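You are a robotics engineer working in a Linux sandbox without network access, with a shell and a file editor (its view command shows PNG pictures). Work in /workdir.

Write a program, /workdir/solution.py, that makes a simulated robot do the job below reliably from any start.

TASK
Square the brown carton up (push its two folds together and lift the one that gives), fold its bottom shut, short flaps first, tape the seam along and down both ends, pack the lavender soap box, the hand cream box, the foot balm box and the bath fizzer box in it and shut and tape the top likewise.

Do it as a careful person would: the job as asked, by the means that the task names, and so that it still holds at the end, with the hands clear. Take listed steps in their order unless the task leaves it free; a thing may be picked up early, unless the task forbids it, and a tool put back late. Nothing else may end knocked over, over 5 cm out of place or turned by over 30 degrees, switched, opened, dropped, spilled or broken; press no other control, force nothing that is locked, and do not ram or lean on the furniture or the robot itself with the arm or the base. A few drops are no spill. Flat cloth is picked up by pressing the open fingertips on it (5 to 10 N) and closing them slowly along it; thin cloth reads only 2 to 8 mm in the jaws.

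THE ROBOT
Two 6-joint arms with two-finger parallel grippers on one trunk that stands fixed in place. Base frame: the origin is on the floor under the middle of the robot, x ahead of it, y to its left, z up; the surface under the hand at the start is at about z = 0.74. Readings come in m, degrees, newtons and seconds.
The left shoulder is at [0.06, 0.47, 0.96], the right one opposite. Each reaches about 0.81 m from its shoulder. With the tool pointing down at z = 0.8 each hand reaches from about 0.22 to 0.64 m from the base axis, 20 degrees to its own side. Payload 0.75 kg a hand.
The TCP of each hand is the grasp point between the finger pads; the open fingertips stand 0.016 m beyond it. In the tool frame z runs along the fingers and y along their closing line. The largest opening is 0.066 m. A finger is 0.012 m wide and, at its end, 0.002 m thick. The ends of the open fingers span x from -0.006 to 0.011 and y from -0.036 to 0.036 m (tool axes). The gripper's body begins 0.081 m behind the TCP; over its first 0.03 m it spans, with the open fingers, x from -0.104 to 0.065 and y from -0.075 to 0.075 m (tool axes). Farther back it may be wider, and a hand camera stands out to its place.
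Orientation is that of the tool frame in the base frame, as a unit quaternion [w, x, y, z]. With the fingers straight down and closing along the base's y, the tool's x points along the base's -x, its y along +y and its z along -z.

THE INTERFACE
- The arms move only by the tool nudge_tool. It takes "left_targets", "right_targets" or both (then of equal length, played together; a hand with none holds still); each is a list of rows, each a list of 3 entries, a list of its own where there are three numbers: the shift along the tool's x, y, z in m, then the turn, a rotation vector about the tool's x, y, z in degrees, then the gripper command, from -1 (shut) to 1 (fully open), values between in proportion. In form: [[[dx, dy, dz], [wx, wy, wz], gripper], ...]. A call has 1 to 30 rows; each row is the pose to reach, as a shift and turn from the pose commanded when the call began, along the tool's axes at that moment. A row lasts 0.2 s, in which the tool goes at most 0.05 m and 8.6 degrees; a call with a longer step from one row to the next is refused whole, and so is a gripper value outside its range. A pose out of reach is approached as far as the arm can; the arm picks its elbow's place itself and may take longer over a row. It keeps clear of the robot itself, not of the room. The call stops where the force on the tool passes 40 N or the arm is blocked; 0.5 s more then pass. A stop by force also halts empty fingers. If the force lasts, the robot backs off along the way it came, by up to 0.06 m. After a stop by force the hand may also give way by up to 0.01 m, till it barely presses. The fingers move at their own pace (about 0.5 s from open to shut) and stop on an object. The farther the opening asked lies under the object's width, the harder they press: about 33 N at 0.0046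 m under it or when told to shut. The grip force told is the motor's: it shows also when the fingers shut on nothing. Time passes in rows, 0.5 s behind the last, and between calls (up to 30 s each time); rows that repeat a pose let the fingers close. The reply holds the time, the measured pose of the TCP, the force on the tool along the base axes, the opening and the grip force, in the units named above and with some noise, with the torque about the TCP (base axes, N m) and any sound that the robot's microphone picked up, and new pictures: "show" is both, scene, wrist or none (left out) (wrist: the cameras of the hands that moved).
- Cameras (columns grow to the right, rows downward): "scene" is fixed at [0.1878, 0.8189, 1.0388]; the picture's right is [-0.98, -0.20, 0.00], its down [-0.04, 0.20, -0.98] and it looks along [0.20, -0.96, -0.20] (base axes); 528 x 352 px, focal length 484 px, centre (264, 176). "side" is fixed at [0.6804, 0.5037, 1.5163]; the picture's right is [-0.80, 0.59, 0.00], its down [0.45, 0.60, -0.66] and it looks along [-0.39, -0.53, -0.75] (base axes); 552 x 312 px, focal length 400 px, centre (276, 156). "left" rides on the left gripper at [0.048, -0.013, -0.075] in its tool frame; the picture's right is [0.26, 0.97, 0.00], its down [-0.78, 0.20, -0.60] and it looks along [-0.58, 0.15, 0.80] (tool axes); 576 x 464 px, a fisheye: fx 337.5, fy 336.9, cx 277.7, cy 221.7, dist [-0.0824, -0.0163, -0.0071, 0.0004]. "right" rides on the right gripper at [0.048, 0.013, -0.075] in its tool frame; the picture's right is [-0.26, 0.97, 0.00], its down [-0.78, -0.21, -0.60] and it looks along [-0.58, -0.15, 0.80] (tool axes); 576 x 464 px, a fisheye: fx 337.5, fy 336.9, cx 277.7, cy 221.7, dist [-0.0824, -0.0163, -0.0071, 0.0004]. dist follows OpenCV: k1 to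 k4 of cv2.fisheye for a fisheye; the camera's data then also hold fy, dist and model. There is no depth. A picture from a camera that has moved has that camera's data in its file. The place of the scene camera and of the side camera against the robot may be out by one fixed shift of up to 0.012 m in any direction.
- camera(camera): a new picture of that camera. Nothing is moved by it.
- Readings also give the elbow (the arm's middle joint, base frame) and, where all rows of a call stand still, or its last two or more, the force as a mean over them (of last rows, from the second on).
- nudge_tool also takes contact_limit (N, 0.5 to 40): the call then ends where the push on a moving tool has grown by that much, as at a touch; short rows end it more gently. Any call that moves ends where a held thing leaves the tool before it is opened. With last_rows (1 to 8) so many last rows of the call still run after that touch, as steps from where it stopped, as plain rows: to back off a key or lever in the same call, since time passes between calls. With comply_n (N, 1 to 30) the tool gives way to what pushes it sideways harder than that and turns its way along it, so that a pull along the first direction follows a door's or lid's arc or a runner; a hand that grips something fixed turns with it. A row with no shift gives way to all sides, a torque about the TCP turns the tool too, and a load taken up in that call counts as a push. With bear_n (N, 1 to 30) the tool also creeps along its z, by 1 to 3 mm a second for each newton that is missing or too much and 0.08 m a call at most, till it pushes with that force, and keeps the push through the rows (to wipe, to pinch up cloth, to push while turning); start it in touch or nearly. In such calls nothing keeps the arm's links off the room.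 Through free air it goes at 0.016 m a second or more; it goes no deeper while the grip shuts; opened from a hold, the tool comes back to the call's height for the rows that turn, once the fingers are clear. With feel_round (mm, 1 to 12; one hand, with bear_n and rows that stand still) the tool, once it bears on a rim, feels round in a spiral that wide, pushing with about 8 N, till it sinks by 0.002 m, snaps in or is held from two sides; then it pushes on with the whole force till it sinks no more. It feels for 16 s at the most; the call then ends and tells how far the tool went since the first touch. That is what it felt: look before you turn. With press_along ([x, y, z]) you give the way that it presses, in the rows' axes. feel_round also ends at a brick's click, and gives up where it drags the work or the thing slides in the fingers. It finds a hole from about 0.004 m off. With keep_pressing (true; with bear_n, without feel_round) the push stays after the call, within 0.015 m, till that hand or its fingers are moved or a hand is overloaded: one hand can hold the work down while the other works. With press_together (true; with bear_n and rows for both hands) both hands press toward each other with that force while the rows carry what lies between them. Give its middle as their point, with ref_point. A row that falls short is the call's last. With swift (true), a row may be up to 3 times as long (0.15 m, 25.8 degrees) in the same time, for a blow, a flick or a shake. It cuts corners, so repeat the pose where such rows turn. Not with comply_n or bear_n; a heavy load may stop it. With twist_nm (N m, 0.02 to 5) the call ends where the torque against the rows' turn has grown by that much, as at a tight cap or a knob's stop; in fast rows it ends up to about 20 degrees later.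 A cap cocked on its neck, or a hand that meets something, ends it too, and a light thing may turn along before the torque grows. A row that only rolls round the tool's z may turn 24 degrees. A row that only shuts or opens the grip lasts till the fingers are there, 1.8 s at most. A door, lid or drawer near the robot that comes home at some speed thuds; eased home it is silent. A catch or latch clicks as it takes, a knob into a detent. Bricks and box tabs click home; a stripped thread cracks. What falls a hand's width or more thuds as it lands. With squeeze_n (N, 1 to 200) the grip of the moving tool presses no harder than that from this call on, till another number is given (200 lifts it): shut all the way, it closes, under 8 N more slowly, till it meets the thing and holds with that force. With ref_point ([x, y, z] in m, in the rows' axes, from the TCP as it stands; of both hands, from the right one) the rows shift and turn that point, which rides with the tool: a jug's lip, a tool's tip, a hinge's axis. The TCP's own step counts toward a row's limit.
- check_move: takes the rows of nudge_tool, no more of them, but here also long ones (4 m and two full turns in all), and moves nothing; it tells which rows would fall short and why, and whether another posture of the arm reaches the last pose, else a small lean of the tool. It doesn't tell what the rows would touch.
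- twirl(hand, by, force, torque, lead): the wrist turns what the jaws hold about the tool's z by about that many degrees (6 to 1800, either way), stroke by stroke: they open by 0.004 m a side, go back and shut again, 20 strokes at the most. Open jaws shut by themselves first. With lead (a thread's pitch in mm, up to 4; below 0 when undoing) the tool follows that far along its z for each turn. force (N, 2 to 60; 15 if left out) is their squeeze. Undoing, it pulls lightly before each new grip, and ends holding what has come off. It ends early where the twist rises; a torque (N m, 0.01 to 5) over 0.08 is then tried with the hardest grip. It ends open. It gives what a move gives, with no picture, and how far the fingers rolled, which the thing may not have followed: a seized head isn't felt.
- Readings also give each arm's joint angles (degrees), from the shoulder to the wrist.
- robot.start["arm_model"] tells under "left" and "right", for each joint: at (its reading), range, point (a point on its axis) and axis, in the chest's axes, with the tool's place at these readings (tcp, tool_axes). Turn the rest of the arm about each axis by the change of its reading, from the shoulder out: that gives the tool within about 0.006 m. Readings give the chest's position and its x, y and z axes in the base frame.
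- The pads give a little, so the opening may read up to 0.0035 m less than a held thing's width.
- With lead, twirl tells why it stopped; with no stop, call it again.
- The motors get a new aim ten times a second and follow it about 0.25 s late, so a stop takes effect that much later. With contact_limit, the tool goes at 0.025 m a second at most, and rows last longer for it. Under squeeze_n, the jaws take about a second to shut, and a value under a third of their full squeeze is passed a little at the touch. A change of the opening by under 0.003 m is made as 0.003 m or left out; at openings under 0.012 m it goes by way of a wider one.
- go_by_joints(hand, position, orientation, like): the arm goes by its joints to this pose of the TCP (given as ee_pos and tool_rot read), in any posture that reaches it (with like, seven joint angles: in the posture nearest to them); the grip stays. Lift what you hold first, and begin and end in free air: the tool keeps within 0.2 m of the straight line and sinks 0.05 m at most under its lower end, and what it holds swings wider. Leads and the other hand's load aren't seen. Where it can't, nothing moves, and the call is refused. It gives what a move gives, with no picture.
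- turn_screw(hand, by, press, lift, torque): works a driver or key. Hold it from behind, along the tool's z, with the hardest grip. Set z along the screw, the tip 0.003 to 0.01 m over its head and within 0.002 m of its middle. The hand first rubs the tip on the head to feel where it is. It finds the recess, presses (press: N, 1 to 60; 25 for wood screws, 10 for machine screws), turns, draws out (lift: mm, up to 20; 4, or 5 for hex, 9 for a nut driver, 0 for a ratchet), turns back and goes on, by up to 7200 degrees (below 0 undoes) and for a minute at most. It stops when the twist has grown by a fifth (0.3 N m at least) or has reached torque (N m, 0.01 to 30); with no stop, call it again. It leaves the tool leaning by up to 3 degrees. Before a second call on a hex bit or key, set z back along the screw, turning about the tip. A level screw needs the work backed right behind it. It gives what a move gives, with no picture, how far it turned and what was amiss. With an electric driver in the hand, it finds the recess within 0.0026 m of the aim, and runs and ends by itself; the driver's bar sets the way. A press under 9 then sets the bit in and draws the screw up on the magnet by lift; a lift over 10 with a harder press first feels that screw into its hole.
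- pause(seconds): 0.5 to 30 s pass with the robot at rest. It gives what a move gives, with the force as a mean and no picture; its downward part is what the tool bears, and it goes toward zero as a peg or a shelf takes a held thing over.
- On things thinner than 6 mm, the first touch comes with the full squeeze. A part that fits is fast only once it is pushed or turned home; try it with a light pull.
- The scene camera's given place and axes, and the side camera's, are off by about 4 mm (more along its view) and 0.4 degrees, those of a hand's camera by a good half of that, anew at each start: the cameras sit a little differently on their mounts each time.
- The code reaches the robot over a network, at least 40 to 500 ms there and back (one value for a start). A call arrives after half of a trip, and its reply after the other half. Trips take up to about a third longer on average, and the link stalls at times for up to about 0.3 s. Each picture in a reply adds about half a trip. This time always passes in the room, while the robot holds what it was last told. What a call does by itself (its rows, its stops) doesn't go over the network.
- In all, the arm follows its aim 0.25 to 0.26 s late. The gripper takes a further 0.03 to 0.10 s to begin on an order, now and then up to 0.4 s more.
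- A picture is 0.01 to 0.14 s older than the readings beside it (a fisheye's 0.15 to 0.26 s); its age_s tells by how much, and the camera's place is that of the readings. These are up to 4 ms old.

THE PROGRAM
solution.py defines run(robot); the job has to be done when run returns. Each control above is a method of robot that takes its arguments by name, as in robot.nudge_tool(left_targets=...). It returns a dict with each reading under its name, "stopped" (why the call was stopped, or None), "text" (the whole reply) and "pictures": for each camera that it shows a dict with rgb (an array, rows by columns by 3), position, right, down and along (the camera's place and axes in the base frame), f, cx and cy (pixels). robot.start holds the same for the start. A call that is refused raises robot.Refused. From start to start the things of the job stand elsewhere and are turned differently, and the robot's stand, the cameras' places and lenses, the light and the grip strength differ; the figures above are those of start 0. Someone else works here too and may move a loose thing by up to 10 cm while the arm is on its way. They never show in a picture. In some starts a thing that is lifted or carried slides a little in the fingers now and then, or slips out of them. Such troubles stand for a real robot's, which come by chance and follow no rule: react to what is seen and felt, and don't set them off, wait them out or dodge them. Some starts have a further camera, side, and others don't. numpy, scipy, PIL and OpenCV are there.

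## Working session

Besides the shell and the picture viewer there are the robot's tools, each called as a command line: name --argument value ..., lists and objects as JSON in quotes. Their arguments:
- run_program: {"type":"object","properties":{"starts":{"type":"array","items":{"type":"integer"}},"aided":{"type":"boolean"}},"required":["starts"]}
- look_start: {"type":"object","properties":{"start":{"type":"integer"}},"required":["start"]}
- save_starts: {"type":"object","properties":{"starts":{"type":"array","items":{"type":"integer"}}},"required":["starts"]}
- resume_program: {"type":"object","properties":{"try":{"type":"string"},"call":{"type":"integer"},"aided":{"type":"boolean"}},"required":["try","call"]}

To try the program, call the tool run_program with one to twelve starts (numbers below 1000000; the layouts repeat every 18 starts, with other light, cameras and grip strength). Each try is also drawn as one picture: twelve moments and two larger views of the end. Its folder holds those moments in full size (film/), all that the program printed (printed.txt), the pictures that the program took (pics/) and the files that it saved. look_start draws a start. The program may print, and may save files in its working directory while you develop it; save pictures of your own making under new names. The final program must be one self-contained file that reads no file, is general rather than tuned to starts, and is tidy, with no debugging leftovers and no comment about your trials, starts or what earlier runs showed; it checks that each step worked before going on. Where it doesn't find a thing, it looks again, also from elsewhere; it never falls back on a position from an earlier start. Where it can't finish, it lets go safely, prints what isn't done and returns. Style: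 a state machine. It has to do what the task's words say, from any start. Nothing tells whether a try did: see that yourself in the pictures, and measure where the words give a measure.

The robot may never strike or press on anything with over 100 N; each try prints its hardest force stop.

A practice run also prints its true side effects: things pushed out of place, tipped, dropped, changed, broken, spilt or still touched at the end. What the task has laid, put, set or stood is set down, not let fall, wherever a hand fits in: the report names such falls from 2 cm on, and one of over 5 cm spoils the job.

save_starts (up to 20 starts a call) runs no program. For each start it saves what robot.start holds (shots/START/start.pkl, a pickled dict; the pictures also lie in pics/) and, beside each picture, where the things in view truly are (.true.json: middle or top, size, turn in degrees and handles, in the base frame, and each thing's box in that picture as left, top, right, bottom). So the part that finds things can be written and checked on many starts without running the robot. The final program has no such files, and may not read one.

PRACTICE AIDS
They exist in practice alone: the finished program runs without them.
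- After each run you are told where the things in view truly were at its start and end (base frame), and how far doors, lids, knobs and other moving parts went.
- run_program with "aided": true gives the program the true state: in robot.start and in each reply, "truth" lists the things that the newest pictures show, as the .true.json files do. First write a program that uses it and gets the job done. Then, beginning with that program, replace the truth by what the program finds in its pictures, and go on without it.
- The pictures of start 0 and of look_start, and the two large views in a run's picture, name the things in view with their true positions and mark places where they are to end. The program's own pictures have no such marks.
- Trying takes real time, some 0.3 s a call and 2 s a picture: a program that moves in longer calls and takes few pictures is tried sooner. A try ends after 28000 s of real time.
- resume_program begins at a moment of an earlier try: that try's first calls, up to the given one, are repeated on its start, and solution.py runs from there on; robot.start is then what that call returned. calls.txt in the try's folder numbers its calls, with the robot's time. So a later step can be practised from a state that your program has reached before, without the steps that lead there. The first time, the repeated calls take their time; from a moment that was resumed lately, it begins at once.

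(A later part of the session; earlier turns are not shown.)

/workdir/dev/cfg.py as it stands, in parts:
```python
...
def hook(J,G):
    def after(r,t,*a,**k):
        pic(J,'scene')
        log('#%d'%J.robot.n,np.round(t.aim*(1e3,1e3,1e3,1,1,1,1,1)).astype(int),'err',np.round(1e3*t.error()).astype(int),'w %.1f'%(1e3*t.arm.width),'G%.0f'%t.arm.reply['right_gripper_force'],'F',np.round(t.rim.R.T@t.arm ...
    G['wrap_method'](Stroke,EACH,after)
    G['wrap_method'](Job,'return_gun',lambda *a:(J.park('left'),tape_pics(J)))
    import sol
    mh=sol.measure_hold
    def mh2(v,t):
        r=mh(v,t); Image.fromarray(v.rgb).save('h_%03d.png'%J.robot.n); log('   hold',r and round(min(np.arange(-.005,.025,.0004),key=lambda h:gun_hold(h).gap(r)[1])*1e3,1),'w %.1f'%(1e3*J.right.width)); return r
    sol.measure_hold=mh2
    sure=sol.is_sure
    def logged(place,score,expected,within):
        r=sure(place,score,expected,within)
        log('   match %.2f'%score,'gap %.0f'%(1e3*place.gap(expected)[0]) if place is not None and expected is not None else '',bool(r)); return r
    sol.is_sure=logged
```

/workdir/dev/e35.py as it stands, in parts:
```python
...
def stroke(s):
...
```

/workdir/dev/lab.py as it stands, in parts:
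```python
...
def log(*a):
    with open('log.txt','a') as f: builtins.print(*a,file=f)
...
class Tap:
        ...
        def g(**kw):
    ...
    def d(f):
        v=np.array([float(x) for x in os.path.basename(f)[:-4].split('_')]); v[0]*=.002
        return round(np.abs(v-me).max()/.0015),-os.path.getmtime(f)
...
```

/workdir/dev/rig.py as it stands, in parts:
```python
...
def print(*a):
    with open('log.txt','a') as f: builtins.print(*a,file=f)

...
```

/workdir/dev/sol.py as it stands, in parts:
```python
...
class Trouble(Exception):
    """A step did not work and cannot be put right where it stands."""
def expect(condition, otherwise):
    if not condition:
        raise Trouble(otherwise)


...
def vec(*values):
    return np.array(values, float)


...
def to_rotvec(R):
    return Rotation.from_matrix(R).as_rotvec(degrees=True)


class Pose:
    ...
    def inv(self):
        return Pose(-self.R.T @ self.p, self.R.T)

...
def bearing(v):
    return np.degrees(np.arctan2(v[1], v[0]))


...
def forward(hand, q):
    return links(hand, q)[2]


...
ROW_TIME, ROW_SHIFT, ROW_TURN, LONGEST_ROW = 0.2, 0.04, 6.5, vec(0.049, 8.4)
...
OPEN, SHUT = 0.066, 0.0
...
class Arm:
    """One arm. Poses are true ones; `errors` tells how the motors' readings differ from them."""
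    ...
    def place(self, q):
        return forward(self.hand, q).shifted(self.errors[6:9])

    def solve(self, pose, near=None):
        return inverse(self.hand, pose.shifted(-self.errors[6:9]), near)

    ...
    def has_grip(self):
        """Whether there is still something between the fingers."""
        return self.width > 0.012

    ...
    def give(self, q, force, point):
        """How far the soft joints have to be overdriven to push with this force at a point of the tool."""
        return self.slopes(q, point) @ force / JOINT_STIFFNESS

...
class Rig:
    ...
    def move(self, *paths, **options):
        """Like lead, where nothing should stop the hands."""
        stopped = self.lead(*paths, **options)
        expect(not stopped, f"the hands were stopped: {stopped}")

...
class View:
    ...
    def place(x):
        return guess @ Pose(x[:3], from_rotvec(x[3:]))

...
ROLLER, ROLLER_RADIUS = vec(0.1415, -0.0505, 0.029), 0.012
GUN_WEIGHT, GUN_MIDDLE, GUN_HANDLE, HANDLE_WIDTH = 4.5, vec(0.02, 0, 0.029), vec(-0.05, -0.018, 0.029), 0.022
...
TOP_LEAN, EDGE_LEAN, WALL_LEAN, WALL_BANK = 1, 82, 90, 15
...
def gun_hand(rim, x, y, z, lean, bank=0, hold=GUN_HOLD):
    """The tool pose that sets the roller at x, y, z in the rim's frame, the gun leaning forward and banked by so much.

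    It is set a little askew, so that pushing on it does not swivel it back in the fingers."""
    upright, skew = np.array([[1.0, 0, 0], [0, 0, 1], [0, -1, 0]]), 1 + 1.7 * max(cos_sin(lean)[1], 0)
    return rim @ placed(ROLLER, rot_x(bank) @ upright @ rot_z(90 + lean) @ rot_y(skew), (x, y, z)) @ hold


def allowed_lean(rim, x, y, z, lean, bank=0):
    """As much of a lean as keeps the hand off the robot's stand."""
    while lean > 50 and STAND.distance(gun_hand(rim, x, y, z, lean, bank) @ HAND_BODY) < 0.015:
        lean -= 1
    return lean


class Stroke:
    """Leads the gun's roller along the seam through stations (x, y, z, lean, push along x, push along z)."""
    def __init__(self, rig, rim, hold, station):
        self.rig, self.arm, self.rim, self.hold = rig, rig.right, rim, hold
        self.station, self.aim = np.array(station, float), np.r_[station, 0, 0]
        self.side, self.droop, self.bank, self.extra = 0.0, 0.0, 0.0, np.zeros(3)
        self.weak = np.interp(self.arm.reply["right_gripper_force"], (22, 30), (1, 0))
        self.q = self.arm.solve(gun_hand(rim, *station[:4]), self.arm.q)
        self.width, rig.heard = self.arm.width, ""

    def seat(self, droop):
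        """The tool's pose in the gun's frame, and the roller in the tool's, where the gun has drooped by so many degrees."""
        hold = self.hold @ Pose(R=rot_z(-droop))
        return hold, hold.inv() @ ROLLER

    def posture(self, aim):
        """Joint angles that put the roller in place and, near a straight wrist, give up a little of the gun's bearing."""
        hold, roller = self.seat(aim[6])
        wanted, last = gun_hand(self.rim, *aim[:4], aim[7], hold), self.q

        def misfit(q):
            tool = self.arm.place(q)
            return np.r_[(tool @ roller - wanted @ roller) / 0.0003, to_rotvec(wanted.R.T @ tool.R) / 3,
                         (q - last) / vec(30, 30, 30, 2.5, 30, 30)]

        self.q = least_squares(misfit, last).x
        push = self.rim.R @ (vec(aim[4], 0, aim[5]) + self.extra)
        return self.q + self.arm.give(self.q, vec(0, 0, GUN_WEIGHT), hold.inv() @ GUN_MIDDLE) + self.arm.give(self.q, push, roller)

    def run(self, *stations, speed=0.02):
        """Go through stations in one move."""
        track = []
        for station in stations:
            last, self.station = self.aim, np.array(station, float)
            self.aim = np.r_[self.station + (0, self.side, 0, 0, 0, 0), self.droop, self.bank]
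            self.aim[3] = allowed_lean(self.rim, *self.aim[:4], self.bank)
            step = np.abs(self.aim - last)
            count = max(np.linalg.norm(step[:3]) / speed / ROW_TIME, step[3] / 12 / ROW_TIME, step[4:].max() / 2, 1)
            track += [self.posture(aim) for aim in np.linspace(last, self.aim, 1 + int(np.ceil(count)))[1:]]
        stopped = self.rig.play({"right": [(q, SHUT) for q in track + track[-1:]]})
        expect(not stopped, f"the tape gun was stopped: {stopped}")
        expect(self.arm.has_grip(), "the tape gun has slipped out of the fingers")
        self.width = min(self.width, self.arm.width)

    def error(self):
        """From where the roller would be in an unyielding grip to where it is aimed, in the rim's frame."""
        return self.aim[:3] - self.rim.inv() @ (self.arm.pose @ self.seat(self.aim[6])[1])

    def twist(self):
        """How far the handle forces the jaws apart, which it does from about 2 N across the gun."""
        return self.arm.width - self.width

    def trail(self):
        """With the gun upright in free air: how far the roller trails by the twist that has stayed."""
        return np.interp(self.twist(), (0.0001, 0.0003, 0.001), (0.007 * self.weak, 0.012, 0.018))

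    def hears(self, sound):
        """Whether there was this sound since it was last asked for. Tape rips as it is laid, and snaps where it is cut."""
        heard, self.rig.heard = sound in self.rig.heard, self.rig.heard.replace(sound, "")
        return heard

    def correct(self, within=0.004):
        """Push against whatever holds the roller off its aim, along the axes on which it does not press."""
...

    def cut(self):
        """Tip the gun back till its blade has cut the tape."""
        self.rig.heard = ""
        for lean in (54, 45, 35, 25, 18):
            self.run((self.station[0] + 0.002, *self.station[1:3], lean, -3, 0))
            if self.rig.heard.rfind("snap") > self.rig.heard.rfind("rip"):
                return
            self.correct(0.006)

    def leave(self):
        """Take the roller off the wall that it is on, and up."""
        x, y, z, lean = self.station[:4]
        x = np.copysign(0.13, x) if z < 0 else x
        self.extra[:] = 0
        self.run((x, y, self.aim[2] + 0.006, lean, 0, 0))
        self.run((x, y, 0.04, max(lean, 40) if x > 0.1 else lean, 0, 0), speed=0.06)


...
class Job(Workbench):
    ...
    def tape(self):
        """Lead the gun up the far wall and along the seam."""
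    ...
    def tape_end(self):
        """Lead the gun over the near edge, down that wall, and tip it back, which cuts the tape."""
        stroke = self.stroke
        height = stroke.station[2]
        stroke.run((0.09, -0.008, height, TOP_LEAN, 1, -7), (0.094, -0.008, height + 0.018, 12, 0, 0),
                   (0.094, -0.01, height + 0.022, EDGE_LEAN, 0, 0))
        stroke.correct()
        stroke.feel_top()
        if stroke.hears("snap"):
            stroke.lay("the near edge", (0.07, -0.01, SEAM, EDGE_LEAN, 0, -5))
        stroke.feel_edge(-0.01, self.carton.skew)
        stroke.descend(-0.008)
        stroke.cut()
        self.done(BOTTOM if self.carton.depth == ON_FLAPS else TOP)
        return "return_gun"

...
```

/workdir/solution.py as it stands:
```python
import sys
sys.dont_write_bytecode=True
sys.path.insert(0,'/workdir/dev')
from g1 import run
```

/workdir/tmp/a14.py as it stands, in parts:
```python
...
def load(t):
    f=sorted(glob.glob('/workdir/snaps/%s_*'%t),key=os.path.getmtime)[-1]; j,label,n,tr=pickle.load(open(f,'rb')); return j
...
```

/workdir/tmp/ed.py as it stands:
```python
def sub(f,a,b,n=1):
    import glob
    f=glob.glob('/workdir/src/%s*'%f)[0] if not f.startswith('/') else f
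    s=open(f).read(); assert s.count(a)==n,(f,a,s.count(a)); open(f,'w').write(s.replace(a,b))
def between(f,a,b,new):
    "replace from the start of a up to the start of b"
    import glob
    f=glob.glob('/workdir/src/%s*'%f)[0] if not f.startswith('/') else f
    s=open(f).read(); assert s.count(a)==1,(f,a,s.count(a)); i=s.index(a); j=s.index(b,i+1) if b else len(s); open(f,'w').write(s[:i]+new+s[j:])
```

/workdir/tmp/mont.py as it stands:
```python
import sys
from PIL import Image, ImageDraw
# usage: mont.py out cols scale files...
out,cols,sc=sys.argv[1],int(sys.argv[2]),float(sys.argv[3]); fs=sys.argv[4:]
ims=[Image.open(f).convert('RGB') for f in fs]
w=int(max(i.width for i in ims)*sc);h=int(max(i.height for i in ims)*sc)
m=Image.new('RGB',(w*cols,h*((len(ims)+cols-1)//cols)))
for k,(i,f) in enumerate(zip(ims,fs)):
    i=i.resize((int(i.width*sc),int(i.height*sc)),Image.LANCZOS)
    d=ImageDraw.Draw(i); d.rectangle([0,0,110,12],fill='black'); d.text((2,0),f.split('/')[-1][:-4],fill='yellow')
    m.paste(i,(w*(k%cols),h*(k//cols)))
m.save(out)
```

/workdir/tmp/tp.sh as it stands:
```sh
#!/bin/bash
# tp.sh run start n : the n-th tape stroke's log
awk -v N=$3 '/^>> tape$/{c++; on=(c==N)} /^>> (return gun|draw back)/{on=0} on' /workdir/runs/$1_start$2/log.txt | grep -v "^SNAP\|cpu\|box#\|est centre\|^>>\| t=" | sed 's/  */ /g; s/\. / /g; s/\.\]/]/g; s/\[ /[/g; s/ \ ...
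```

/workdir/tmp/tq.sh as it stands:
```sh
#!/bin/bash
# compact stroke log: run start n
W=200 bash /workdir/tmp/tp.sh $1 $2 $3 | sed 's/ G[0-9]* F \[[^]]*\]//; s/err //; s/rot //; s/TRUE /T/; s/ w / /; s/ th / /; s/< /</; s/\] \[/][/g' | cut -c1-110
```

```bash
cd /workdir && for a in "090 19 1" "090 19 2" "090 14 1" "090 14 2" "089 24 1"; do echo == $a; bash tmp/tq.sh $a | tail -6; done; ls runs/092_start24/*.png | head -20
```

```text
== 090 19 1
#367 [104 -3 -10 82 -5 0 0][-10 7 -1] 21.6 T[116 -11 -12][0.3 0.7] 0.9 <rip>
#369 [104 -3 -23 82 -5 0 0][-10 9 -4] 21.6 T[117 -13 -24][0.3 0.1] 1.5 <rip>
#371 [104 -3 -37 82 -5 0 0][-9 7 -3] 21.6 T[116 -13 -38][0.5 0.6] 0.9
#373 [106 -5 -37 54 -3 0 0][-6 6 0] 21.6 T[116 -12 -44][-0.2 0.4] 1.7 <rip>
#375 [108 -5 -37 45 -3 0 0][-3 5 -2] 21.6 T[117 -14 -43][0.6 -0.1] 3.3
#377 [110 -5 -37 35 -3 0 0][-1 6 -5] 21.6 T[119 -15 -40][0.6 -0.4] 5.2 <snap>
== 090 19 2
#720 [113 -12 -10 75 -5 0 0][-3 0 6] 22.1 T[117 -2 -26][-1.9 -2.5] 1.6 <rip>
#722 [113 -12 -23 72 -5 0 5][-8 2 8] 22.3 T[117 -0 -31][-2.6 -3.5] 1.6
#724 [113 -12 -37 69 -5 0 7][-9 3 6] 22.6 T[117 2 -42][-3.1 -4.5] 1.4 <rip>
#726 [115 -14 -37 54 -3 0 8][-7 2 5] 22.8 T[115 1 -41][-3.3 -4.9] 1.4
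#728 [117 -14 -37 45 -3 0 8][-5 1 4] 22.8 T[117 3 -42][-3.3 -5.8] 1.1
#730 [119 -14 -37 35 -3 0 8][-6 0 3] 22.8 T[119 2 -40][-2.9 -5.2] 1.6 <snap>
== 090 14 1
#331 [113 -12 -10 82 -5 0 0][0 0 1] 22.4 T[116 -3 -31][-1.8 -5.6] -2.5 <rip>
#333 [113 -12 -23 82 -5 0 7][-2 4 3] 23.6 T[117 3 -43][-3.5 -10.3] -3.8 <rip>
#335 [113 -12 -37 82 -5 0 11][-6 7 3] 23.6 T[116 4 -46][-4.2 -10.3] -3.7
#337 [115 -14 -37 54 -3 0 11][-2 1 3] 23.6 T[117 9 -46][-4.2 -10.5] -2.4
#339 [117 -14 -37 45 -3 0 11][1 0 1] 23.6 T[117 7 -45][-3.6 -10.4] -0.6
#341 [119 -14 -37 35 -3 0 11][1 0 2] 23.6 T[120 8 -46][-4 -10.6] 0.6 <snap>
== 090 14 2
#652 [113 -12 -10 76 -5 0 0][0 3 0] 22.2 T[116 -2 -24][-3 -4.4] 1.9 <rip>
#654 [113 -12 -23 73 -5 0 6][2 2 3] 23.8 T[117 5 -46][-3.7 -11.4] 0.9 <rip>
#656 [113 -12 -37 70 -5 0 11][-5 5 4] 23.6 T[117 5 -46][-3.4 -11.1] 2.1
#658 [115 -14 -37 54 -3 0 11][1 3 -1] 24.0 T[117 4 -43][-3.2 -11.8] 2.1
#660 [117 -14 -37 45 -3 0 11][3 3 -2] 24.0 T[116 6 -40][-4.1 -11.5] 1.1
#662 [119 -14 -37 35 -3 0 11][3 3 -2] 24.0 T[119 5 -38][-3.7 -11.3] 1.5 <snap>
== 089 24 1
#399 [-92 24 -40 5 5 0 0][-3 -1 1] 22.5 T[-114 2 -61][5.6 6.4] 7.3
#401 [-88 24 -52 4 5 0 0][0 -1 -5] 22.5 T[-115 4 -68][5.3 6.8] 6.7
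#403 [-88 24 -52 4 5 0 0][-1 1 -1] 22.7 T[-115 4 -72][4.7 7.2] 6.1
#405 [-84 24 -40 4 5 0 0][2 0 5] 22.7 T[-116 3 -67][4.9 7.3] 6.8
#407 [-84 24 -40 4 5 0 0][1 -1 3] 22.7 T[-115 6 -64][4.8 7.5] 6.8
 TROUBLE no tape comes off the roll on the far end ['step', 'tape', 'lay']
runs/092_start24/f_294_right.png
runs/092_start24/film.png
runs/092_start24/h_306.png
runs/092_start24/h_311.png
runs/092_start24/v_313_scene.png
runs/092_start24/v_315_scene.png
runs/092_start24/v_317_scene.png
runs/092_start24/v_319_scene.png
runs/092_start24/v_321_scene.png
runs/092_start24/v_323_scene.png
runs/092_start24/v_325_scene.png
runs/092_start24/v_327_scene.png
runs/092_start24/v_329_scene.png
runs/092_start24/v_331_scene.png
runs/092_start24/v_333_scene.png
runs/092_start24/v_335_scene.png
runs/092_start24/v_337_scene.png
runs/092_start24/v_339_scene.png
runs/092_start24/v_343_scene.png
runs/092_start24/v_345_scene.png
```

```bash
cd /workdir && tail -25 runs/092_start24/log.txt | cut -c1-170; cat tmp/use.sh; cat tmp/build.sh
```

```text
#355 [ 70 -10  16  82   0  -5   0   0] err [ 2 -5  2] w 22.0 G21 F [ 2 -1 -6] TRUE [61. -2. 14.] rot [-1.   1.7] th 0.5
#357 [ 70 -10  16  82   0  -5   0   0] err [ 2 -4  2] w 22.0 G21 F [ 1 -3 -3] TRUE [60. -2. 14.] rot [-1.   1.9] th 0.5
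#359 [ 70 -10  16  82   0  -5   0   0] err [1 0 2] w 22.0 G20 F [ 0 -3 -3] TRUE [62. -5. 12.] rot [-1.6  1.5] th 0.5
   ! 360 heard: rip
#361 [104 -10  12  82   0  -3   0   0] err [ 4  0 -2] w 22.0 G21 F [-3  3  1] TRUE [94. -6. 12.] rot [-1.2  1.4] th 2.3
#363 [111 -10  12  82   0  -3   0   0] err [ 3  0 -2] w 22.0 G21 F [-3  3  1] TRUE [101.  -7.  14.] rot [-0.6  2. ] th 2.9
#365 [118 -10  12  82   0  -3   0   0] err [-3  2  7] w 22.0 G21 F [-2  2 -1] TRUE [117.  -3.  -6.] rot [-2.7 -1.3] th 1.1
#367 [124  -8  12  82   0   0   0   0] err [2 3 1] w 21.7 G21 F [-3  3 -2] TRUE [122.  -4.   1.] rot [-2.4 -0.9] th -2.5
#369 [122  -8  -1  90   0   0   0  15] err [1 3 1] w 21.7 G21 F [-3  4 -2] TRUE [120.  -4.  -9.] rot [-2.  -1.1] th -0.2
   ! 370 heard: rip
#371 [117  -8  -1  90  -2   0   0  15] err [1 3 2] w 21.7 G21 F [ 2  2 -5] TRUE [116.  -1. -10.] rot [-2.7 -1.4] th -1.3
#373 [114  -8  -7  90  -4   0   0  15] err [-2  3  1] w 21.7 G21 F [ 3  3 -2] TRUE [116.  -2. -14.] rot [-2.3 -1.1] th -0.8
   ! 374 heard: rip
#375 [113  -8 -17  90  -5   0   0  15] err [-3  5  1] w 22.0 G21 F [ 6  0 -1] TRUE [116.  -4. -27.] rot [-2.  -1.9] th -0.7
#377 [113  -8 -30  90  -5   0   1  15] err [-3  6 -2] w 22.0 G21 F [ 7  0 -1] TRUE [116.  -4. -34.] rot [-2.6 -2. ] th -0.8
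   ! 378 heard: rip
#379 [115  -8 -30  54  -3   0   1  15] err [8 2 0] w 22.5 G21 F [ 3 -1 -9] TRUE [116.  -2. -44.] rot [-1.9 -4.2] th -7.3
#381 [117  -8 -30  45  -3   0   1  15] err [11  0  0] w 22.5 G21 F [ 2 -1 -8] TRUE [117.  -4. -44.] rot [-0.8 -4.4] th -7.7
#383 [119  -8 -30  35  -3   0   1  15] err [12  1  0] w 22.5 G21 F [ 0 -2 -7] TRUE [119.  -8. -44.] rot [-0.2 -4.4] th -9.3
#385 [121  -8 -30  25  -3   0   1  15] err [11  0  0] w 22.5 G21 F [ 1 -1 -7] TRUE [122. -10. -44.] rot [ 0.5 -4.2] th -10.4
#387 [123  -8 -30  18  -3   0   1  15] err [11  2 -2] w 22.5 G21 F [ 0  3 -7] TRUE [125. -12. -42.] rot [ 0.3 -4.5] th -11.4
   cpu 3.5
   box#390 [ 0.361 -0.09   0.861] yaw -6.2 up [ 0.005 -0.005 -1.   ] rms 1.3 bbf=90 btf=0 bw=92 fbf=90 lbf=93 lw=87 rbf=103 rtf=0 rw=87
   est centre [ 0.361 -0.085  0.861] yaw 174.2 skew 3.7 [91. 93. 91. 84.]
SNAP return_gun call 391 t 755.5
#!/bin/bash
printf "import sys\nsys.dont_write_bytecode=True\nsys.path.insert(0,'/workdir/dev')\nfrom $1 import run\n" > /workdir/solution.py
#!/bin/bash
cd /workdir; cat src/*.py > dev/sol.py
```

```bash
cd /workdir/tmp && cat ed.py && cat > e1.py <<'E'
from ed import *
between('65','    def posture(self, aim):','    def error(self):','''    def posture(self, aim):
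        """Joint angles that put the roller in place and, near a straight wrist, give up a little of the gun's bearing."""
        hold, roller = self.seat(aim[6])
        wanted, last = gun_hand(self.rim, *aim[:4], aim[7], hold), self.q

        def misfit(q):
            tool = self.arm.place(q)
            return np.r_[(tool @ roller - wanted @ roller) / 0.0003, to_rotvec(wanted.R.T @ tool.R) / 3,
                         (q - last) / vec(30, 30, 30, 2.5, 30, 30)]

        self.q = least_squares(misfit, last).x
        return self.loaded(aim)

    def loaded(self, aim):
        """The present posture, overdriven for the gun's weight and push."""
        hold, roller = self.seat(aim[6])
        push = self.rim.R @ (vec(aim[4], 0, aim[5]) + self.extra)
        return self.q + self.arm.give(self.q, vec(0, 0, GUN_WEIGHT), hold.inv() @ GUN_MIDDLE) + self.arm.give(self.q, push, roller)

    def take_aim(self, station):
        """Make a station the present one. Returns the aim before it."""
        last, self.station = self.aim, np.array(station, float)
        self.aim = np.r_[self.station + (0, self.side, 0, 0, 0, 0), self.droop, self.bank]
        self.aim[3] = allowed_lean(self.rim, *self.aim[:4], self.bank)
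        return last

    def follow(self, track):
        before = len(self.rig.heard)
        stopped = self.rig.play({"right": [(q, SHUT) for q in track + track[-1:]]})
        for sound in re.findall("rip|snap", self.rig.heard[before:]):
            self.joined = sound == "rip"
        expect(not stopped, f"the tape gun was stopped: {stopped}")
        expect(self.arm.has_grip(), "the tape gun has slipped out of the fingers")
        self.width = min(self.width, self.arm.width)

    def run(self, *stations, speed=0.02):
        """Go through stations in one move."""
        track = []
        for station in stations:
            last = self.take_aim(station)
            step = np.abs(self.aim - last)
            count = max(np.linalg.norm(step[:3]) / speed / ROW_TIME, step[3] / 12 / ROW_TIME, step[4:].max() / 2, 1)
            track += [self.posture(aim) for aim in np.linspace(last, self.aim, 1 + int(np.ceil(count)))[1:]]
        self.follow(track)

    def lean_over(self, station):
        """Lean the gun far forward. The wrist passes through straight, so it goes by its joints; the arm keeps the roller in place."""
        last, track = self.take_aim(station), []
        hold, roller = self.seat(self.droop)
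        goal = self.arm.solve(gun_hand(self.rim, *self.aim[:4], self.bank, hold), np.r_[self.q[:3], 70, -60, 60])
        expect(goal is not None, "the near end of the seam is out of reach")
        for aim, q in zip(np.linspace(last, self.aim, 40)[1:], np.linspace(self.q, goal, 40)[1:]):
            fit = least_squares(lambda x: self.arm.place(np.r_[x, q[3:]]) @ roller - self.rim @ aim[:3], self.q[:3], gtol=1e-12)
            self.q = np.r_[fit.x, q[3:]]
            track.append(self.loaded(aim))
        self.follow(track)

''')
sub('65','''        self.width, rig.heard = self.arm.width, ""''','''        self.width, self.joined, rig.heard = self.arm.width, False, ""''')
between('65','    def cut(self):','    def leave(self):','''    def cut(self):
        """Tip the gun back till its blade has cut the tape."""
        (x, y, z), self.bank = self.station[:3], 0
        for push in (-3, -6):
            for k, lean in enumerate((60, 45, 35, 25, 18)):
                if not self.joined:
                    return
                self.run((x + 0.002 * k + 0.001, y, z, lean, push, 0))
                self.correct(0.006)
        expect(not self.joined, "the blade does not cut the tape")

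''')
sub('80','''(0.094, -0.008, height + 0.018, 12, 0, 0),
                   (0.094, -0.01, height + 0.022, EDGE_LEAN, 0, 0))
''','''(0.094, -0.008, height + 0.018, 8, 0, 0))
        stroke.lean_over((0.094, -0.01, height + 0.022, EDGE_LEAN, 0, 0))
''')
E
python3 e1.py && cd .. && bash tmp/build.sh && sed -i "s/^UNTIL=.*/UNTIL=['turn_over','draw_back']/" dev/cfg.py && sed -i "s/    G\['wrap_method'\](Stroke,EACH,after)/    G['wrap_method'](Stroke,'follow',after)/" dev/cfg.py && cat > tmp/k2.py <<'E'
import sys; sys.dont_write_bytecode=True; sys.path.insert(0,'/workdir/tmp')
from a14 import *
j=load(sys.argv[1]); s=j.stroke; s.joined=True; print(s.rim.p,s.rim.yaw,np.round(s.q))
def play(d):
    for q,_ in d['right'][::4]+d['right'][-1:]:
        hold,_r=s.seat(0); g=s.rim.inv()@s.arm.place(q)@hold.inv(); print(np.round(q),'th %.1f'%np.degrees(np.arcsin(g.R[1,0])),'lean %.0f'%np.degrees(np.arctan2(-g.R[0,0],-g.R[2,0])),'tw %.0f'%np.degrees(np.arccos(g.R[1,2])),np.round(1e3*(g@ROLLER)))
j.play=play; Arm.has_grip=lambda a:True
h=s.station[2]
s.run((0.09, -0.008, h, TOP_LEAN, 1, -7), (0.094, -0.008, h + 0.018, 8, 0, 0)); print(); s.lean_over((0.094, -0.01, h + 0.022, EDGE_LEAN, 0, 0))
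E
python3 tmp/k2.py 700.5
```

```text
def sub(f,a,b,n=1):
    import glob
    f=glob.glob('/workdir/src/%s*'%f)[0] if not f.startswith('/') else f
    s=open(f).read(); assert s.count(a)==n,(f,a,s.count(a)); open(f,'w').write(s.replace(a,b))
def between(f,a,b,new):
    "replace from the start of a up to the start of b"
    import glob
    f=glob.glob('/workdir/src/%s*'%f)[0] if not f.startswith('/') else f
    s=open(f).read(); assert s.count(a)==1,(f,a,s.count(a)); i=s.index(a); j=s.index(b,i+1) if b else len(s); open(f,'w').write(s[:i]+new+s[j:])
[ 0.361 -0.085  0.911] 174.21855368004879 [ 41.  -4.  96.  41.  53. 121.]
[ 42.  -4.  97.  41.  53. 122.] th -0.8 lean 1 tw 1 [68. -7. 18.]
[ 44.  -6.  99.  40.  51. 123.] th -0.9 lean 1 tw 1 [82. -6. 19.]
[ 46.  -8. 101.  39.  49. 124.] th -1.9 lean 2 tw 2 [94. -8. 25.]
[ 49. -13. 103.  37.  46. 125.] th -5.3 lean 7 tw 5 [ 93. -14.  52.]
[ 49. -13. 103.  37.  46. 125.] th -5.3 lean 7 tw 5 [ 93. -14.  52.]

[ 49. -15. 106.  38.  43. 123.] th -6.9 lean 9 tw 7 [ 93. -14.  52.]
[ 52. -24. 118.  42.  31. 116.] th -12.5 lean 15 tw 13 [ 92. -13.  53.]
[ 57. -31. 128.  45.  19. 109.] th -16.9 lean 23 tw 18 [ 91. -13.  54.]
[ 63. -35. 135.  49.   7. 102.] th -19.8 lean 30 tw 21 [ 90. -12.  55.]
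[ 71. -37. 141.  53.  -5.  95.] th -21.4 lean 37 tw 23 [ 90. -12.  55.]
[ 80. -37. 145.  56. -17.  88.] th -21.7 lean 43 tw 24 [ 91. -13.  56.]
[ 89. -34. 147.  60. -29.  80.] th -20.6 lean 50 tw 23 [ 91. -13.  57.]
[ 98. -28. 146.  64. -41.  73.] th -18.0 lean 57 tw 20 [ 93. -14.  58.]
[105. -19. 144.  68. -53.  66.] th -13.7 lean 66 tw 15 [ 94. -15.  58.]
[111.  -5. 138.  72. -65.  59.] th -7.5 lean 77 tw 8 [ 95. -16.  57.]
[113.   4. 134.  74. -71.  56.] th -3.5 lean 83 tw 4 [ 96. -16.  57.]
```

```bash
cd /workdir && bash tmp/use.sh g1
```

```text
(no output)
```

resume_program --try "090_start24" --call 287 --aided true

```text
start 24: the program ran to its end; ended at 808 s after 120 calls; force stops 0; side effects: care tray was pushed out of place; picture: runs/093_start24/film.png
truly, at the start (base frame, m): brown carton middle [0.36, -0.14, 0.742], turned -118.0 degrees; lavender soap box middle [0.466, 0.273, 0.759], turned 172.0 degrees; brown carton inside top [0.321, -0.119, 0.813], turned -118.0 degrees; hand cream box middle [0.449, 0.189, 0.761], turned 172.0 degrees; foot balm box middle [0.33, 0.296, 0.758], turned 172.0 degrees; bath fizzer box middle [0.311, 0.213, 0.769], turned 172.0 degrees; grey gift tray middle [0.393, 0.242, 0.746], turned 172.0 degrees; brown carton left bottom flap middle [0.302, -0.075, 0.748], turned to 0.0 degrees (shut 90.0, open 0.0); brown carton front bottom flap middle [0.284, -0.099, 0.742], turned to 0.0 degrees (shut 90.0, open 0.0); brown carton back bottom flap middle [0.217, -0.222, 0.751], turned to 0.0 degrees (shut 90.0, open 0.0); brown carton left wall middle [0.374, -0.114, 0.748], turned to 2.0 degrees (shut 90.0, open 0.0); brown carton back wall middle [0.293, -0.263, 0.751], turned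 to 178.0 degrees (shut 90.0, open 0.0); brown carton right bottom flap middle [0.206, -0.251, 0.744], turned to -0.0 degrees (shut 90.0, open 0.0); brown carton right wall middle [0.279, -0.29, 0.744], turned to 2.0 degrees (shut 90.0, open 0.0); brown carton left top flap middle [0.447, -0.153, 0.748], turned to 0.0 degrees (shut 90.0, open 0.0); brown carton front top flap middle [0.436, -0.182, 0.742], turned to 0.0 degrees (shut 90.0, open 0.0)
truly, at the end (base frame, m): brown carton middle [0.35, -0.161, 0.861], turned -5.0 degrees; lavender soap box middle [0.47, 0.355, 0.759], turned 172.0 degrees; brown carton inside top [0.357, -0.09, 0.906], turned -5.0 degrees; hand cream box middle [0.453, 0.271, 0.761], turned 172.0 degrees; foot balm box middle [0.334, 0.378, 0.758], turned 172.0 degrees; bath fizzer box middle [0.315, 0.295, 0.769], turned 172.0 degrees; brown carton left wall middle [0.259, -0.081, 0.861], turned to 87.2 degrees (shut 90.0, open 0.0); brown carton left bottom flap middle [0.294, -0.086, 0.906], turned to 93.4 degrees (shut 90.0, open 0.0); brown carton front bottom flap middle [0.354, -0.126, 0.912], turned to 90.3 degrees (shut 90.0, open 0.0); brown carton left top flap middle [0.259, -0.081, 0.779], turned to 0.0 degrees (shut 90.0, open 0.0); brown carton back bottom flap middle [0.367, -0.055, 0.912], turned to 90.7 degrees (shut 90.0, open 0.0); brown carton back wall middle [0.37, -0.019, 0.861], turned to 92.8 degrees (shut 90.0, open 0.0); brown carton right bottom flap middle [0.427, -0.095, 0.9], turned to 103.1 degrees (shut 90.0, open 0.0); brown carton front top flap middle [0.35, -0.161, 0.775], turned to 0.5 degrees (shut 90.0, open 0.0); brown carton back top flap middle [0.37, -0.019, 0.775], turned to 0.5 degrees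 (shut 90.0, open 0.0); brown carton right wall middle [0.462, -0.1, 0.861], turned to 87.2 degrees (shut 90.0, open 0.0)
truly, parts that move: brown carton left bottom flap turns from 90 (shut) to 0 (open) degrees: 0 at the start, 0 to 97.3 on the way, 93.4 at the end; brown carton front bottom flap turns from 90 (shut) to 0 (open) degrees: 0 at the start, 0 to 90.6 on the way, 90.3 at the end; brown carton back bottom flap turns from 90 (shut) to 0 (open) degrees: 0 at the start, 0 to 90.7 on the way, 90.7 at the end; brown carton left wall turns from 90 (shut) to 0 (open) degrees: 2 at the start, 2 to 87.3 on the way, 87.2 at the end; brown carton back wall turns from 90 (shut) to 0 (open) degrees: 178 at the start, 92.7 to 178 on the way, 92.8 at the end; brown carton right bottom flap turns from 90 (shut) to 0 (open) degrees: -0 at the start, -0 to 103.1 on the way, 103.1 at the end; brown carton right wall turns from 90 (shut) to 0 (open) degrees: 2 at the start, 2 to 87.3 on the way, 87.2 at the end; brown carton left top flap turns from 90 (shut) to 0 (open) degrees: 0 at the start, 0 to 0 on the way, 0 at the end
```

```bash
cd /workdir; bash tmp/tq.sh 093 24 1 | tail -24; tail -8 runs/093_start24/log.txt | cut -c1-170; ls runs/093_start24/t_*; python3 tmp/mont.py tmp/m.png 1 1.5 runs/093_start24/t_*.png
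```

```text
#326 [-94 -4 32 1 0 0 0 0][2 -2 1] 21.7 T[-95 -1 22][-0.7 0.4] -0.7
#328 [-80 -4 16 1 2 -6 0 0][-2 1 -7] 21.7 T[-76 -3 13][-1.4 -0.2] -0.7 <rip>
#330 [-56 -5 22 1 1 -7 0 0][4 -3 0] 21.7 T[-55 0 15][-1.8 -0.8] -1.4 <rip>
#332 [-36 -5 23 1 1 -7 0 0][6 -6 0] 21.7 T[-39 1 14][-1.5 -0.2] -1.3 <rip>
#334 [-36 -5 23 1 1 -7 0 0][-2 0 0] 21.7 T[-32 -5 14][-1.2 -0.4] -0.8
#336 [-10 -5 23 1 1 -7 0 0][-1 0 0] 21.7 T[-5 -5 14][-1.6 -0.6] -0.8 <rip>
#340 [26 -8 23 1 1 -7 0 0][0 0 0] 21.7 T[31 -3 14][-1.4 -1] -0.8 <rip, rip>
#342 [60 -8 23 1 1 -7 0 0][1 -1 0] 21.7 T[64 -4 14][-1.5 -1.1] -0.8 <rip>
#345 [94 -8 41 8 0 0 0 0][0 0 4] 21.7 T[97 -4 27][-2 -0.7] 0.9 <rip>
#348 [94 -10 45 82 0 0 0 0][0 -1 4] 21.7 T[90 -6 31][-1.4 -1.3] -1.3
#350 [94 -10 45 82 0 0 0 0][0 0 2] 21.7 T[91 -7 33][-1.5 -1.6] -1.3
#352 [94 -10 16 82 0 -5 0 0][1 -4 0] 22.0 T[88 -1 13][-1.6 0.7] -1.9
#354 [104 -10 12 82 0 -3 0 0][2 -1 -3] 22.0 T[96 -5 13][-1.3 0.7] -0.7
#356 [111 -10 12 82 0 -3 0 0][1 -1 -2] 22.0 T[103 -6 13][-1 1.1] -0.1
#358 [118 -10 12 82 0 -3 0 0][-3 -2 9] 21.7 T[117 -4 -6][-1.4 -1.1] -0.7
#360 [124 -8 12 82 0 0 0 0][-1 1 2] 21.7 T[125 -6 0][-1.4 -1.2] -2.5
#362 [122 -8 -1 90 0 0 0 15][0 -1 2] 21.7 T[121 -3 -11][-1.5 -1.6] -0.7
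#364 [117 -8 -1 90 -2 0 0 15][0 -1 3] 21.7 T[116 -3 -10][-1.3 -0.9] -0.8 <rip>
#366 [114 -8 -7 90 -4 0 0 15][-3 -1 1] 21.7 T[116 -3 -14][-1.1 -1.3] -0.7
#368 [113 -8 -17 90 -5 0 0 15][-4 1 0] 21.7 T[116 -7 -25][-0.6 -1.5] -0.2 <rip>
#370 [113 -8 -30 90 -5 0 0 15][-4 2 2] 22.0 T[116 -6 -41][-1.1 -2] -0.7 <rip>
#372 [114 -8 -30 60 -3 0 1 0][3 -1 2] 22.2 T[117 -5 -46][-1.1 -4] -3.5
#374 [116 -8 -30 45 -3 0 1 0][7 0 1] 22.2 T[117 -7 -45][-1.2 -4] -1.0
#376 [118 -8 -30 35 -3 0 1 0][8 -2 2] 22.2 T[120 -5 -45][-1.2 -3.9] 0.2 <snap>
SNAP return_gun call 380 t 744.6
>> return gun
#382 [130  -8 -24  35   0   0   1   0] err [ 0 -2  5] w 22.2 G21 F [-2  4 -6] TRUE [141.  -7. -42.] rot [-0.4 -4. ] th 0.2
#384 [130  -8  40  40   0   0   1   0] err [ 0 -2  7] w 22.2 G21 F [ 0 -1 -8] TRUE [138.  -9.  21.] rot [ 0.2 -3.7] th -0.7
   cpu 4.8
   box#406 [ 0.36  -0.09   0.861] yaw -6.3 up [-0.003  0.002 -1.   ] rms 1.4 bbf=90 btf=0 bw=92 fbf=90 ftf=0 lbf=93 ltf=0 lw=87 rbf=103 rw=87
   est centre [ 0.361 -0.088  0.861] yaw 172.0 skew 2.3 [91. 93. 91. 89.]
SNAP turn_over call 407 t 807.9
runs/093_start24/t_398_far.png
runs/093_start24/t_403_near.png
```

View /workdir/tmp/m.png

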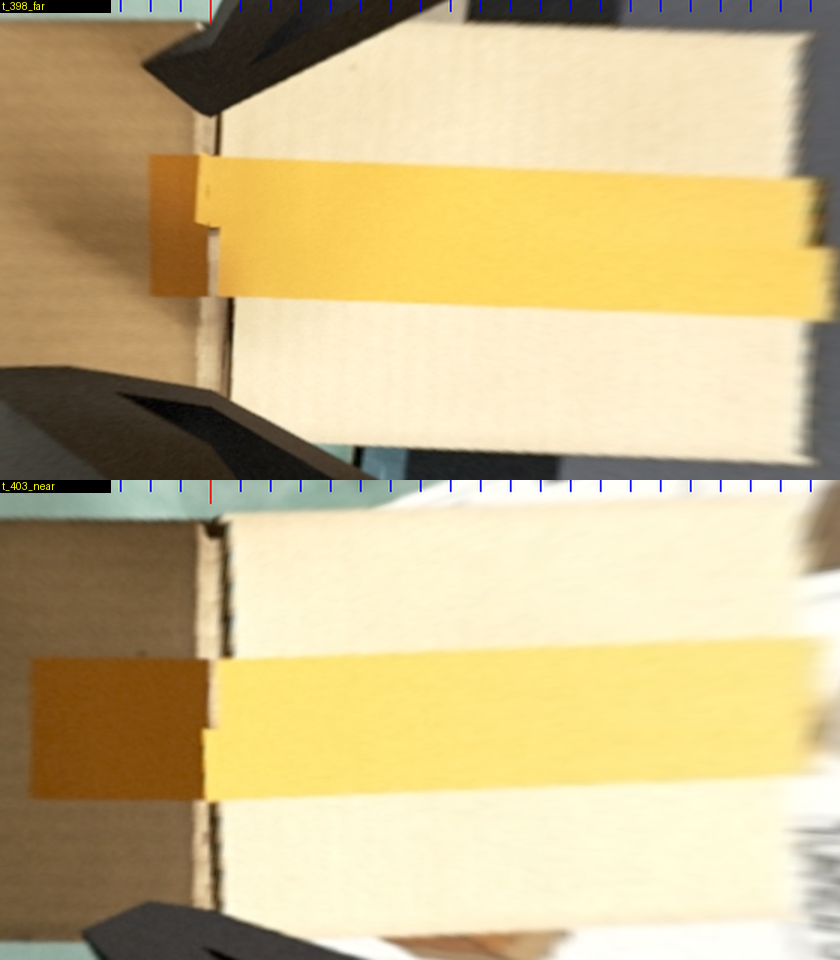

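```bash
cd /workdir && bash tmp/tq.sh 093 24 1 | head -10;  bash tmp/tq.sh 090 19 1 | head -9; bash tmp/tq.sh 090 14 1 | head -8; ls runs/090_start{19,14}/t_*far*; python3 tmp/mont.py tmp/m.png 2 1 runs/090_start{19,14}/t_*far*
```

```text
 hold 13.0 21.7
#312 [-130 3 -34 12 0 0 0 0][-2 -1 8] 21.7 T[-125 5 -50][-0.5 -0.6] -1.1
#314 [-130 3 -34 12 0 0 0 0][-2 2 2] 21.7 T[-128 1 -43][0 0] 0.2
#316 [-104 3 -31 12 5 0 0 0][-3 3 2] 22.5 T[-115 2 -40][-0.5 3.9] -0.0
#318 [-101 3 -20 15 5 0 0 0][0 1 3] 22.5 T[-114 1 -31][0.1 4] 0.8
#320 [-99 3 -10 20 5 0 0 0][1 1 2] 22.5 T[-115 1 -18][0.3 4.3] 1.3
#322 [-97 3 -1 26 5 0 0 0][3 -1 2] 22.5 T[-115 0 -7][0.7 4.4] 1.7 <rip>
#324 [-96 0 24 6 3 0 0 0][-14 5 0] 21.7 T[-82 -5 15][-0.6 0.2] 0.2 <rip>
#326 [-94 -4 32 1 0 0 0 0][2 -2 1] 21.7 T[-95 -1 22][-0.7 0.4] -0.7
#328 [-80 -4 16 1 2 -6 0 0][-2 1 -7] 21.7 T[-76 -3 13][-1.4 -0.2] -0.7 <rip>
#295 [-130 3 -36 9 0 0 0][1 2 -1] 21.6 T[-130 3 -37][0.5 -0.3] 1.3
#297 [-104 3 -36 9 5 0 0][5 1 -3] 21.8 T[-115 1 -36][0.7 1.6] 2.0 <rip>
#299 [-99 3 -11 11 5 0 0][7 0 0] 22.1 T[-114 1 -14][1 2.2] 3.2 <rip>
#301 [-96 0 22 6 3 0 0][-19 8 -5] 21.6 T[-80 -11 23][1.2 0.9] 3.7 <rip>
#303 [-94 -4 32 1 0 0 0][0 2 -5] 21.6 T[-98 -9 33][1.3 1] 3.0
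#305 [-94 -4 32 1 0 0 0][0 0 -3] 21.6 T[-97 -6 30][1.3 0.9] 2.3
#307 [-87 -4 16 1 2 -6 0][-5 0 -3] 21.6 T[-84 -6 14][1 0.6] 1.6
#309 [-63 -5 18 1 1 -7 0][-1 -3 0] 21.6 T[-63 -7 14][1.6 0.6] 2.3 <rip>
#311 [-36 -5 18 1 1 -7 0][0 -1 0] 21.6 T[-39 -8 14][0.9 0.9] 1.7 <rip>
#293 [-130 3 -32 12 0 0 0][0 2 -1] 21.6 T[-129 -3 -28][-0.1 -0.3] 1.2
#295 [-104 3 -32 12 5 0 0][3 1 -1] 21.8 T[-115 -4 -29][0.5 2.5] 2.4 <rip>
#297 [-99 3 -11 14 5 0 0][1 2 -1] 22.4 T[-114 -4 -8][0.1 4.1] 3.0 <rip>
#299 [-96 0 22 6 3 0 0][-15 9 -3] 21.6 T[-79 -11 19][-0.5 -0.7] 2.4 <rip>
#301 [-94 -4 32 1 0 0 0][0 1 -3] 21.6 T[-92 -8 30][-0.3 -0.6] 1.9
#303 [-87 -4 16 1 2 -6 0][-4 1 -4] 21.6 T[-81 -7 14][-0.3 -0.5] 0.6
#305 [-63 -5 19 1 1 -7 0][1 -3 0] 21.6 T[-61 -5 14][0.1 -0.6] 0.6 <rip, rip>
#307 [-36 -5 19 1 1 -7 0][1 -3 0] 21.6 T[-34 -2 14][-0.5 -0.8] 0.0 <rip>
runs/090_start14/t_361_far.png
runs/090_start14/t_683_far.png
runs/090_start19/t_398_far.png
runs/090_start19/t_750_far.png
```

View /workdir/tmp/m.png

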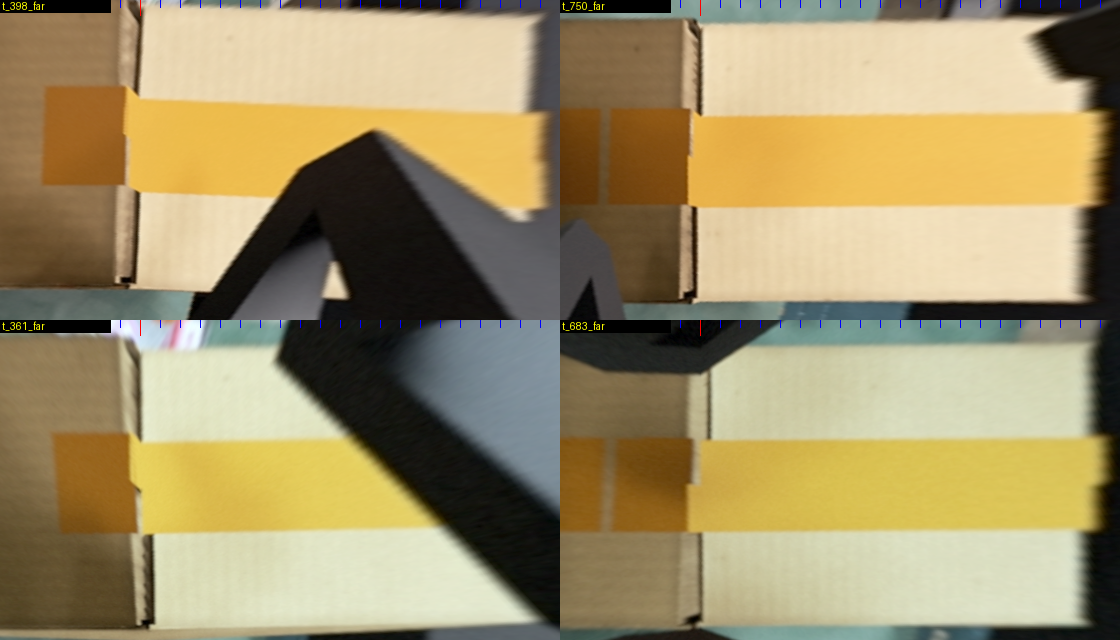

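```bash
cd /workdir && cp dev/cfg.py tmp/cfg_base.py && cat >> dev/cfg.py <<'E'
    def climb(self,y):
        for speed,x in ((0.08,-0.104),(0.15,-0.104),(0.22,-0.104),(0.22,-0.096),(0.22,-0.088)):
            self.run((-0.15, y, -0.028, 16, 5, 0),speed=0.05)
            self.correct()
            self.hears('rip')
            self.run((x, y, -0.028, 16, 5, 0),speed=speed)
            if self.hears('rip'): log('RIP at',speed,x); break
        raise Trouble('end')
    Stroke.climb=climb
E
sed -i "s/^UNTIL=.*/UNTIL=['tape_end','draw_back']/" dev/cfg.py
```

```text
(no output)
```

resume_program --try "090_start24" --call 287 --aided true

```text
start 24: the program ran to its end; ended at 689 s after 65 calls; force stops 0; side effects: care tray was pushed out of place; care carton back bottom is still touched; care carton front bottom is still touched; care gun is still touched; picture: runs/094_start24/film.png
truly, at the start (base frame, m): brown carton middle [0.36, -0.14, 0.742], turned -118.0 degrees; lavender soap box middle [0.466, 0.273, 0.759], turned 172.0 degrees; brown carton inside top [0.321, -0.119, 0.813], turned -118.0 degrees; hand cream box middle [0.449, 0.189, 0.761], turned 172.0 degrees; foot balm box middle [0.33, 0.296, 0.758], turned 172.0 degrees; bath fizzer box middle [0.311, 0.213, 0.769], turned 172.0 degrees; grey gift tray middle [0.393, 0.242, 0.746], turned 172.0 degrees; brown carton left bottom flap middle [0.302, -0.075, 0.748], turned to 0.0 degrees (shut 90.0, open 0.0); brown carton front bottom flap middle [0.284, -0.099, 0.742], turned to 0.0 degrees (shut 90.0, open 0.0); brown carton back bottom flap middle [0.217, -0.222, 0.751], turned to 0.0 degrees (shut 90.0, open 0.0); brown carton left wall middle [0.374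, -0.114, 0.748], turned to 2.0 degrees (shut 90.0, open 0.0); brown carton back wall middle [0.293, -0.263, 0.751], turned to 178.0 degrees (shut 90.0, open 0.0); brown carton right bottom flap middle [0.206, -0.251, 0.744], turned to -0.0 degrees (shut 90.0, open 0.0); brown carton right wall middle [0.279, -0.29, 0.744], turned to 2.0 degrees (shut 90.0, open 0.0); brown carton left top flap middle [0.447, -0.153, 0.748], turned to 0.0 degrees (shut 90.0, open 0.0); brown carton front top flap middle [0.436, -0.182, 0.742], turned to 0.0 degrees (shut 90.0, open 0.0)
truly, at the end (base frame, m): brown carton middle [0.35, -0.168, 0.861], turned -5.0 degrees; lavender soap box middle [0.47, 0.355, 0.759], turned 172.0 degrees; brown carton inside top [0.356, -0.097, 0.906], turned -5.0 degrees; hand cream box middle [0.453, 0.271, 0.761], turned 172.0 degrees; foot balm box middle [0.334, 0.378, 0.758], turned 172.0 degrees; bath fizzer box middle [0.315, 0.295, 0.769], turned 172.0 degrees; brown carton left bottom flap middle [0.293, -0.092, 0.903], turned to 97.3 degrees (shut 90.0, open 0.0); brown carton back bottom flap middle [0.366, -0.061, 0.912], turned to 90.7 degrees (shut 90.0, open 0.0); brown carton front bottom flap middle [0.353, -0.133, 0.912], turned to 90.5 degrees (shut 90.0, open 0.0); tape gun middle [0.47, -0.11, 1.026], turned 7.0 degrees; brown carton left wall middle [0.258, -0.088, 0.861], turned to 87.2 degrees (shut 90.0, open 0.0); brown carton back wall middle [0.369, -0.026, 0.861], turned to 92.8 degrees (shut 90.0, open 0.0); brown carton right bottom flap middle [0.426, -0.102, 0.9], turned to 103.1 degrees (shut 90.0, open 0.0); brown carton left top flap middle [0.258, -0.087, 0.779], turned to 0.0 degrees (shut 90.0, open 0.0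); brown carton right wall middle [0.461, -0.106, 0.861], turned to 87.2 degrees (shut 90.0, open 0.0); brown carton back top flap middle [0.37, -0.023, 0.775], turned to -4.9 degrees (shut 90.0, open 0.0)
truly, parts that move: brown carton left bottom flap turns from 90 (shut) to 0 (open) degrees: 0 at the start, 0 to 97.3 on the way, 97.3 at the end; brown carton front bottom flap turns from 90 (shut) to 0 (open) degrees: 0 at the start, 0 to 90.6 on the way, 90.5 at the end; brown carton back bottom flap turns from 90 (shut) to 0 (open) degrees: 0 at the start, 0 to 90.7 on the way, 90.7 at the end; brown carton left wall turns from 90 (shut) to 0 (open) degrees: 2 at the start, 2 to 87.3 on the way, 87.2 at the end; brown carton back wall turns from 90 (shut) to 0 (open) degrees: 178 at the start, 92.7 to 178 on the way, 92.8 at the end; brown carton right bottom flap turns from 90 (shut) to 0 (open) degrees: -0 at the start, -0 to 103.1 on the way, 103.1 at the end; brown carton right wall turns from 90 (shut) to 0 (open) degrees: 2 at the start, 2 to 87.3 on the way, 87.2 at the end; brown carton left top flap turns from 90 (shut) to 0 (open) degrees: 0 at the start, 0 to 0 on the way, 0 at the end
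```

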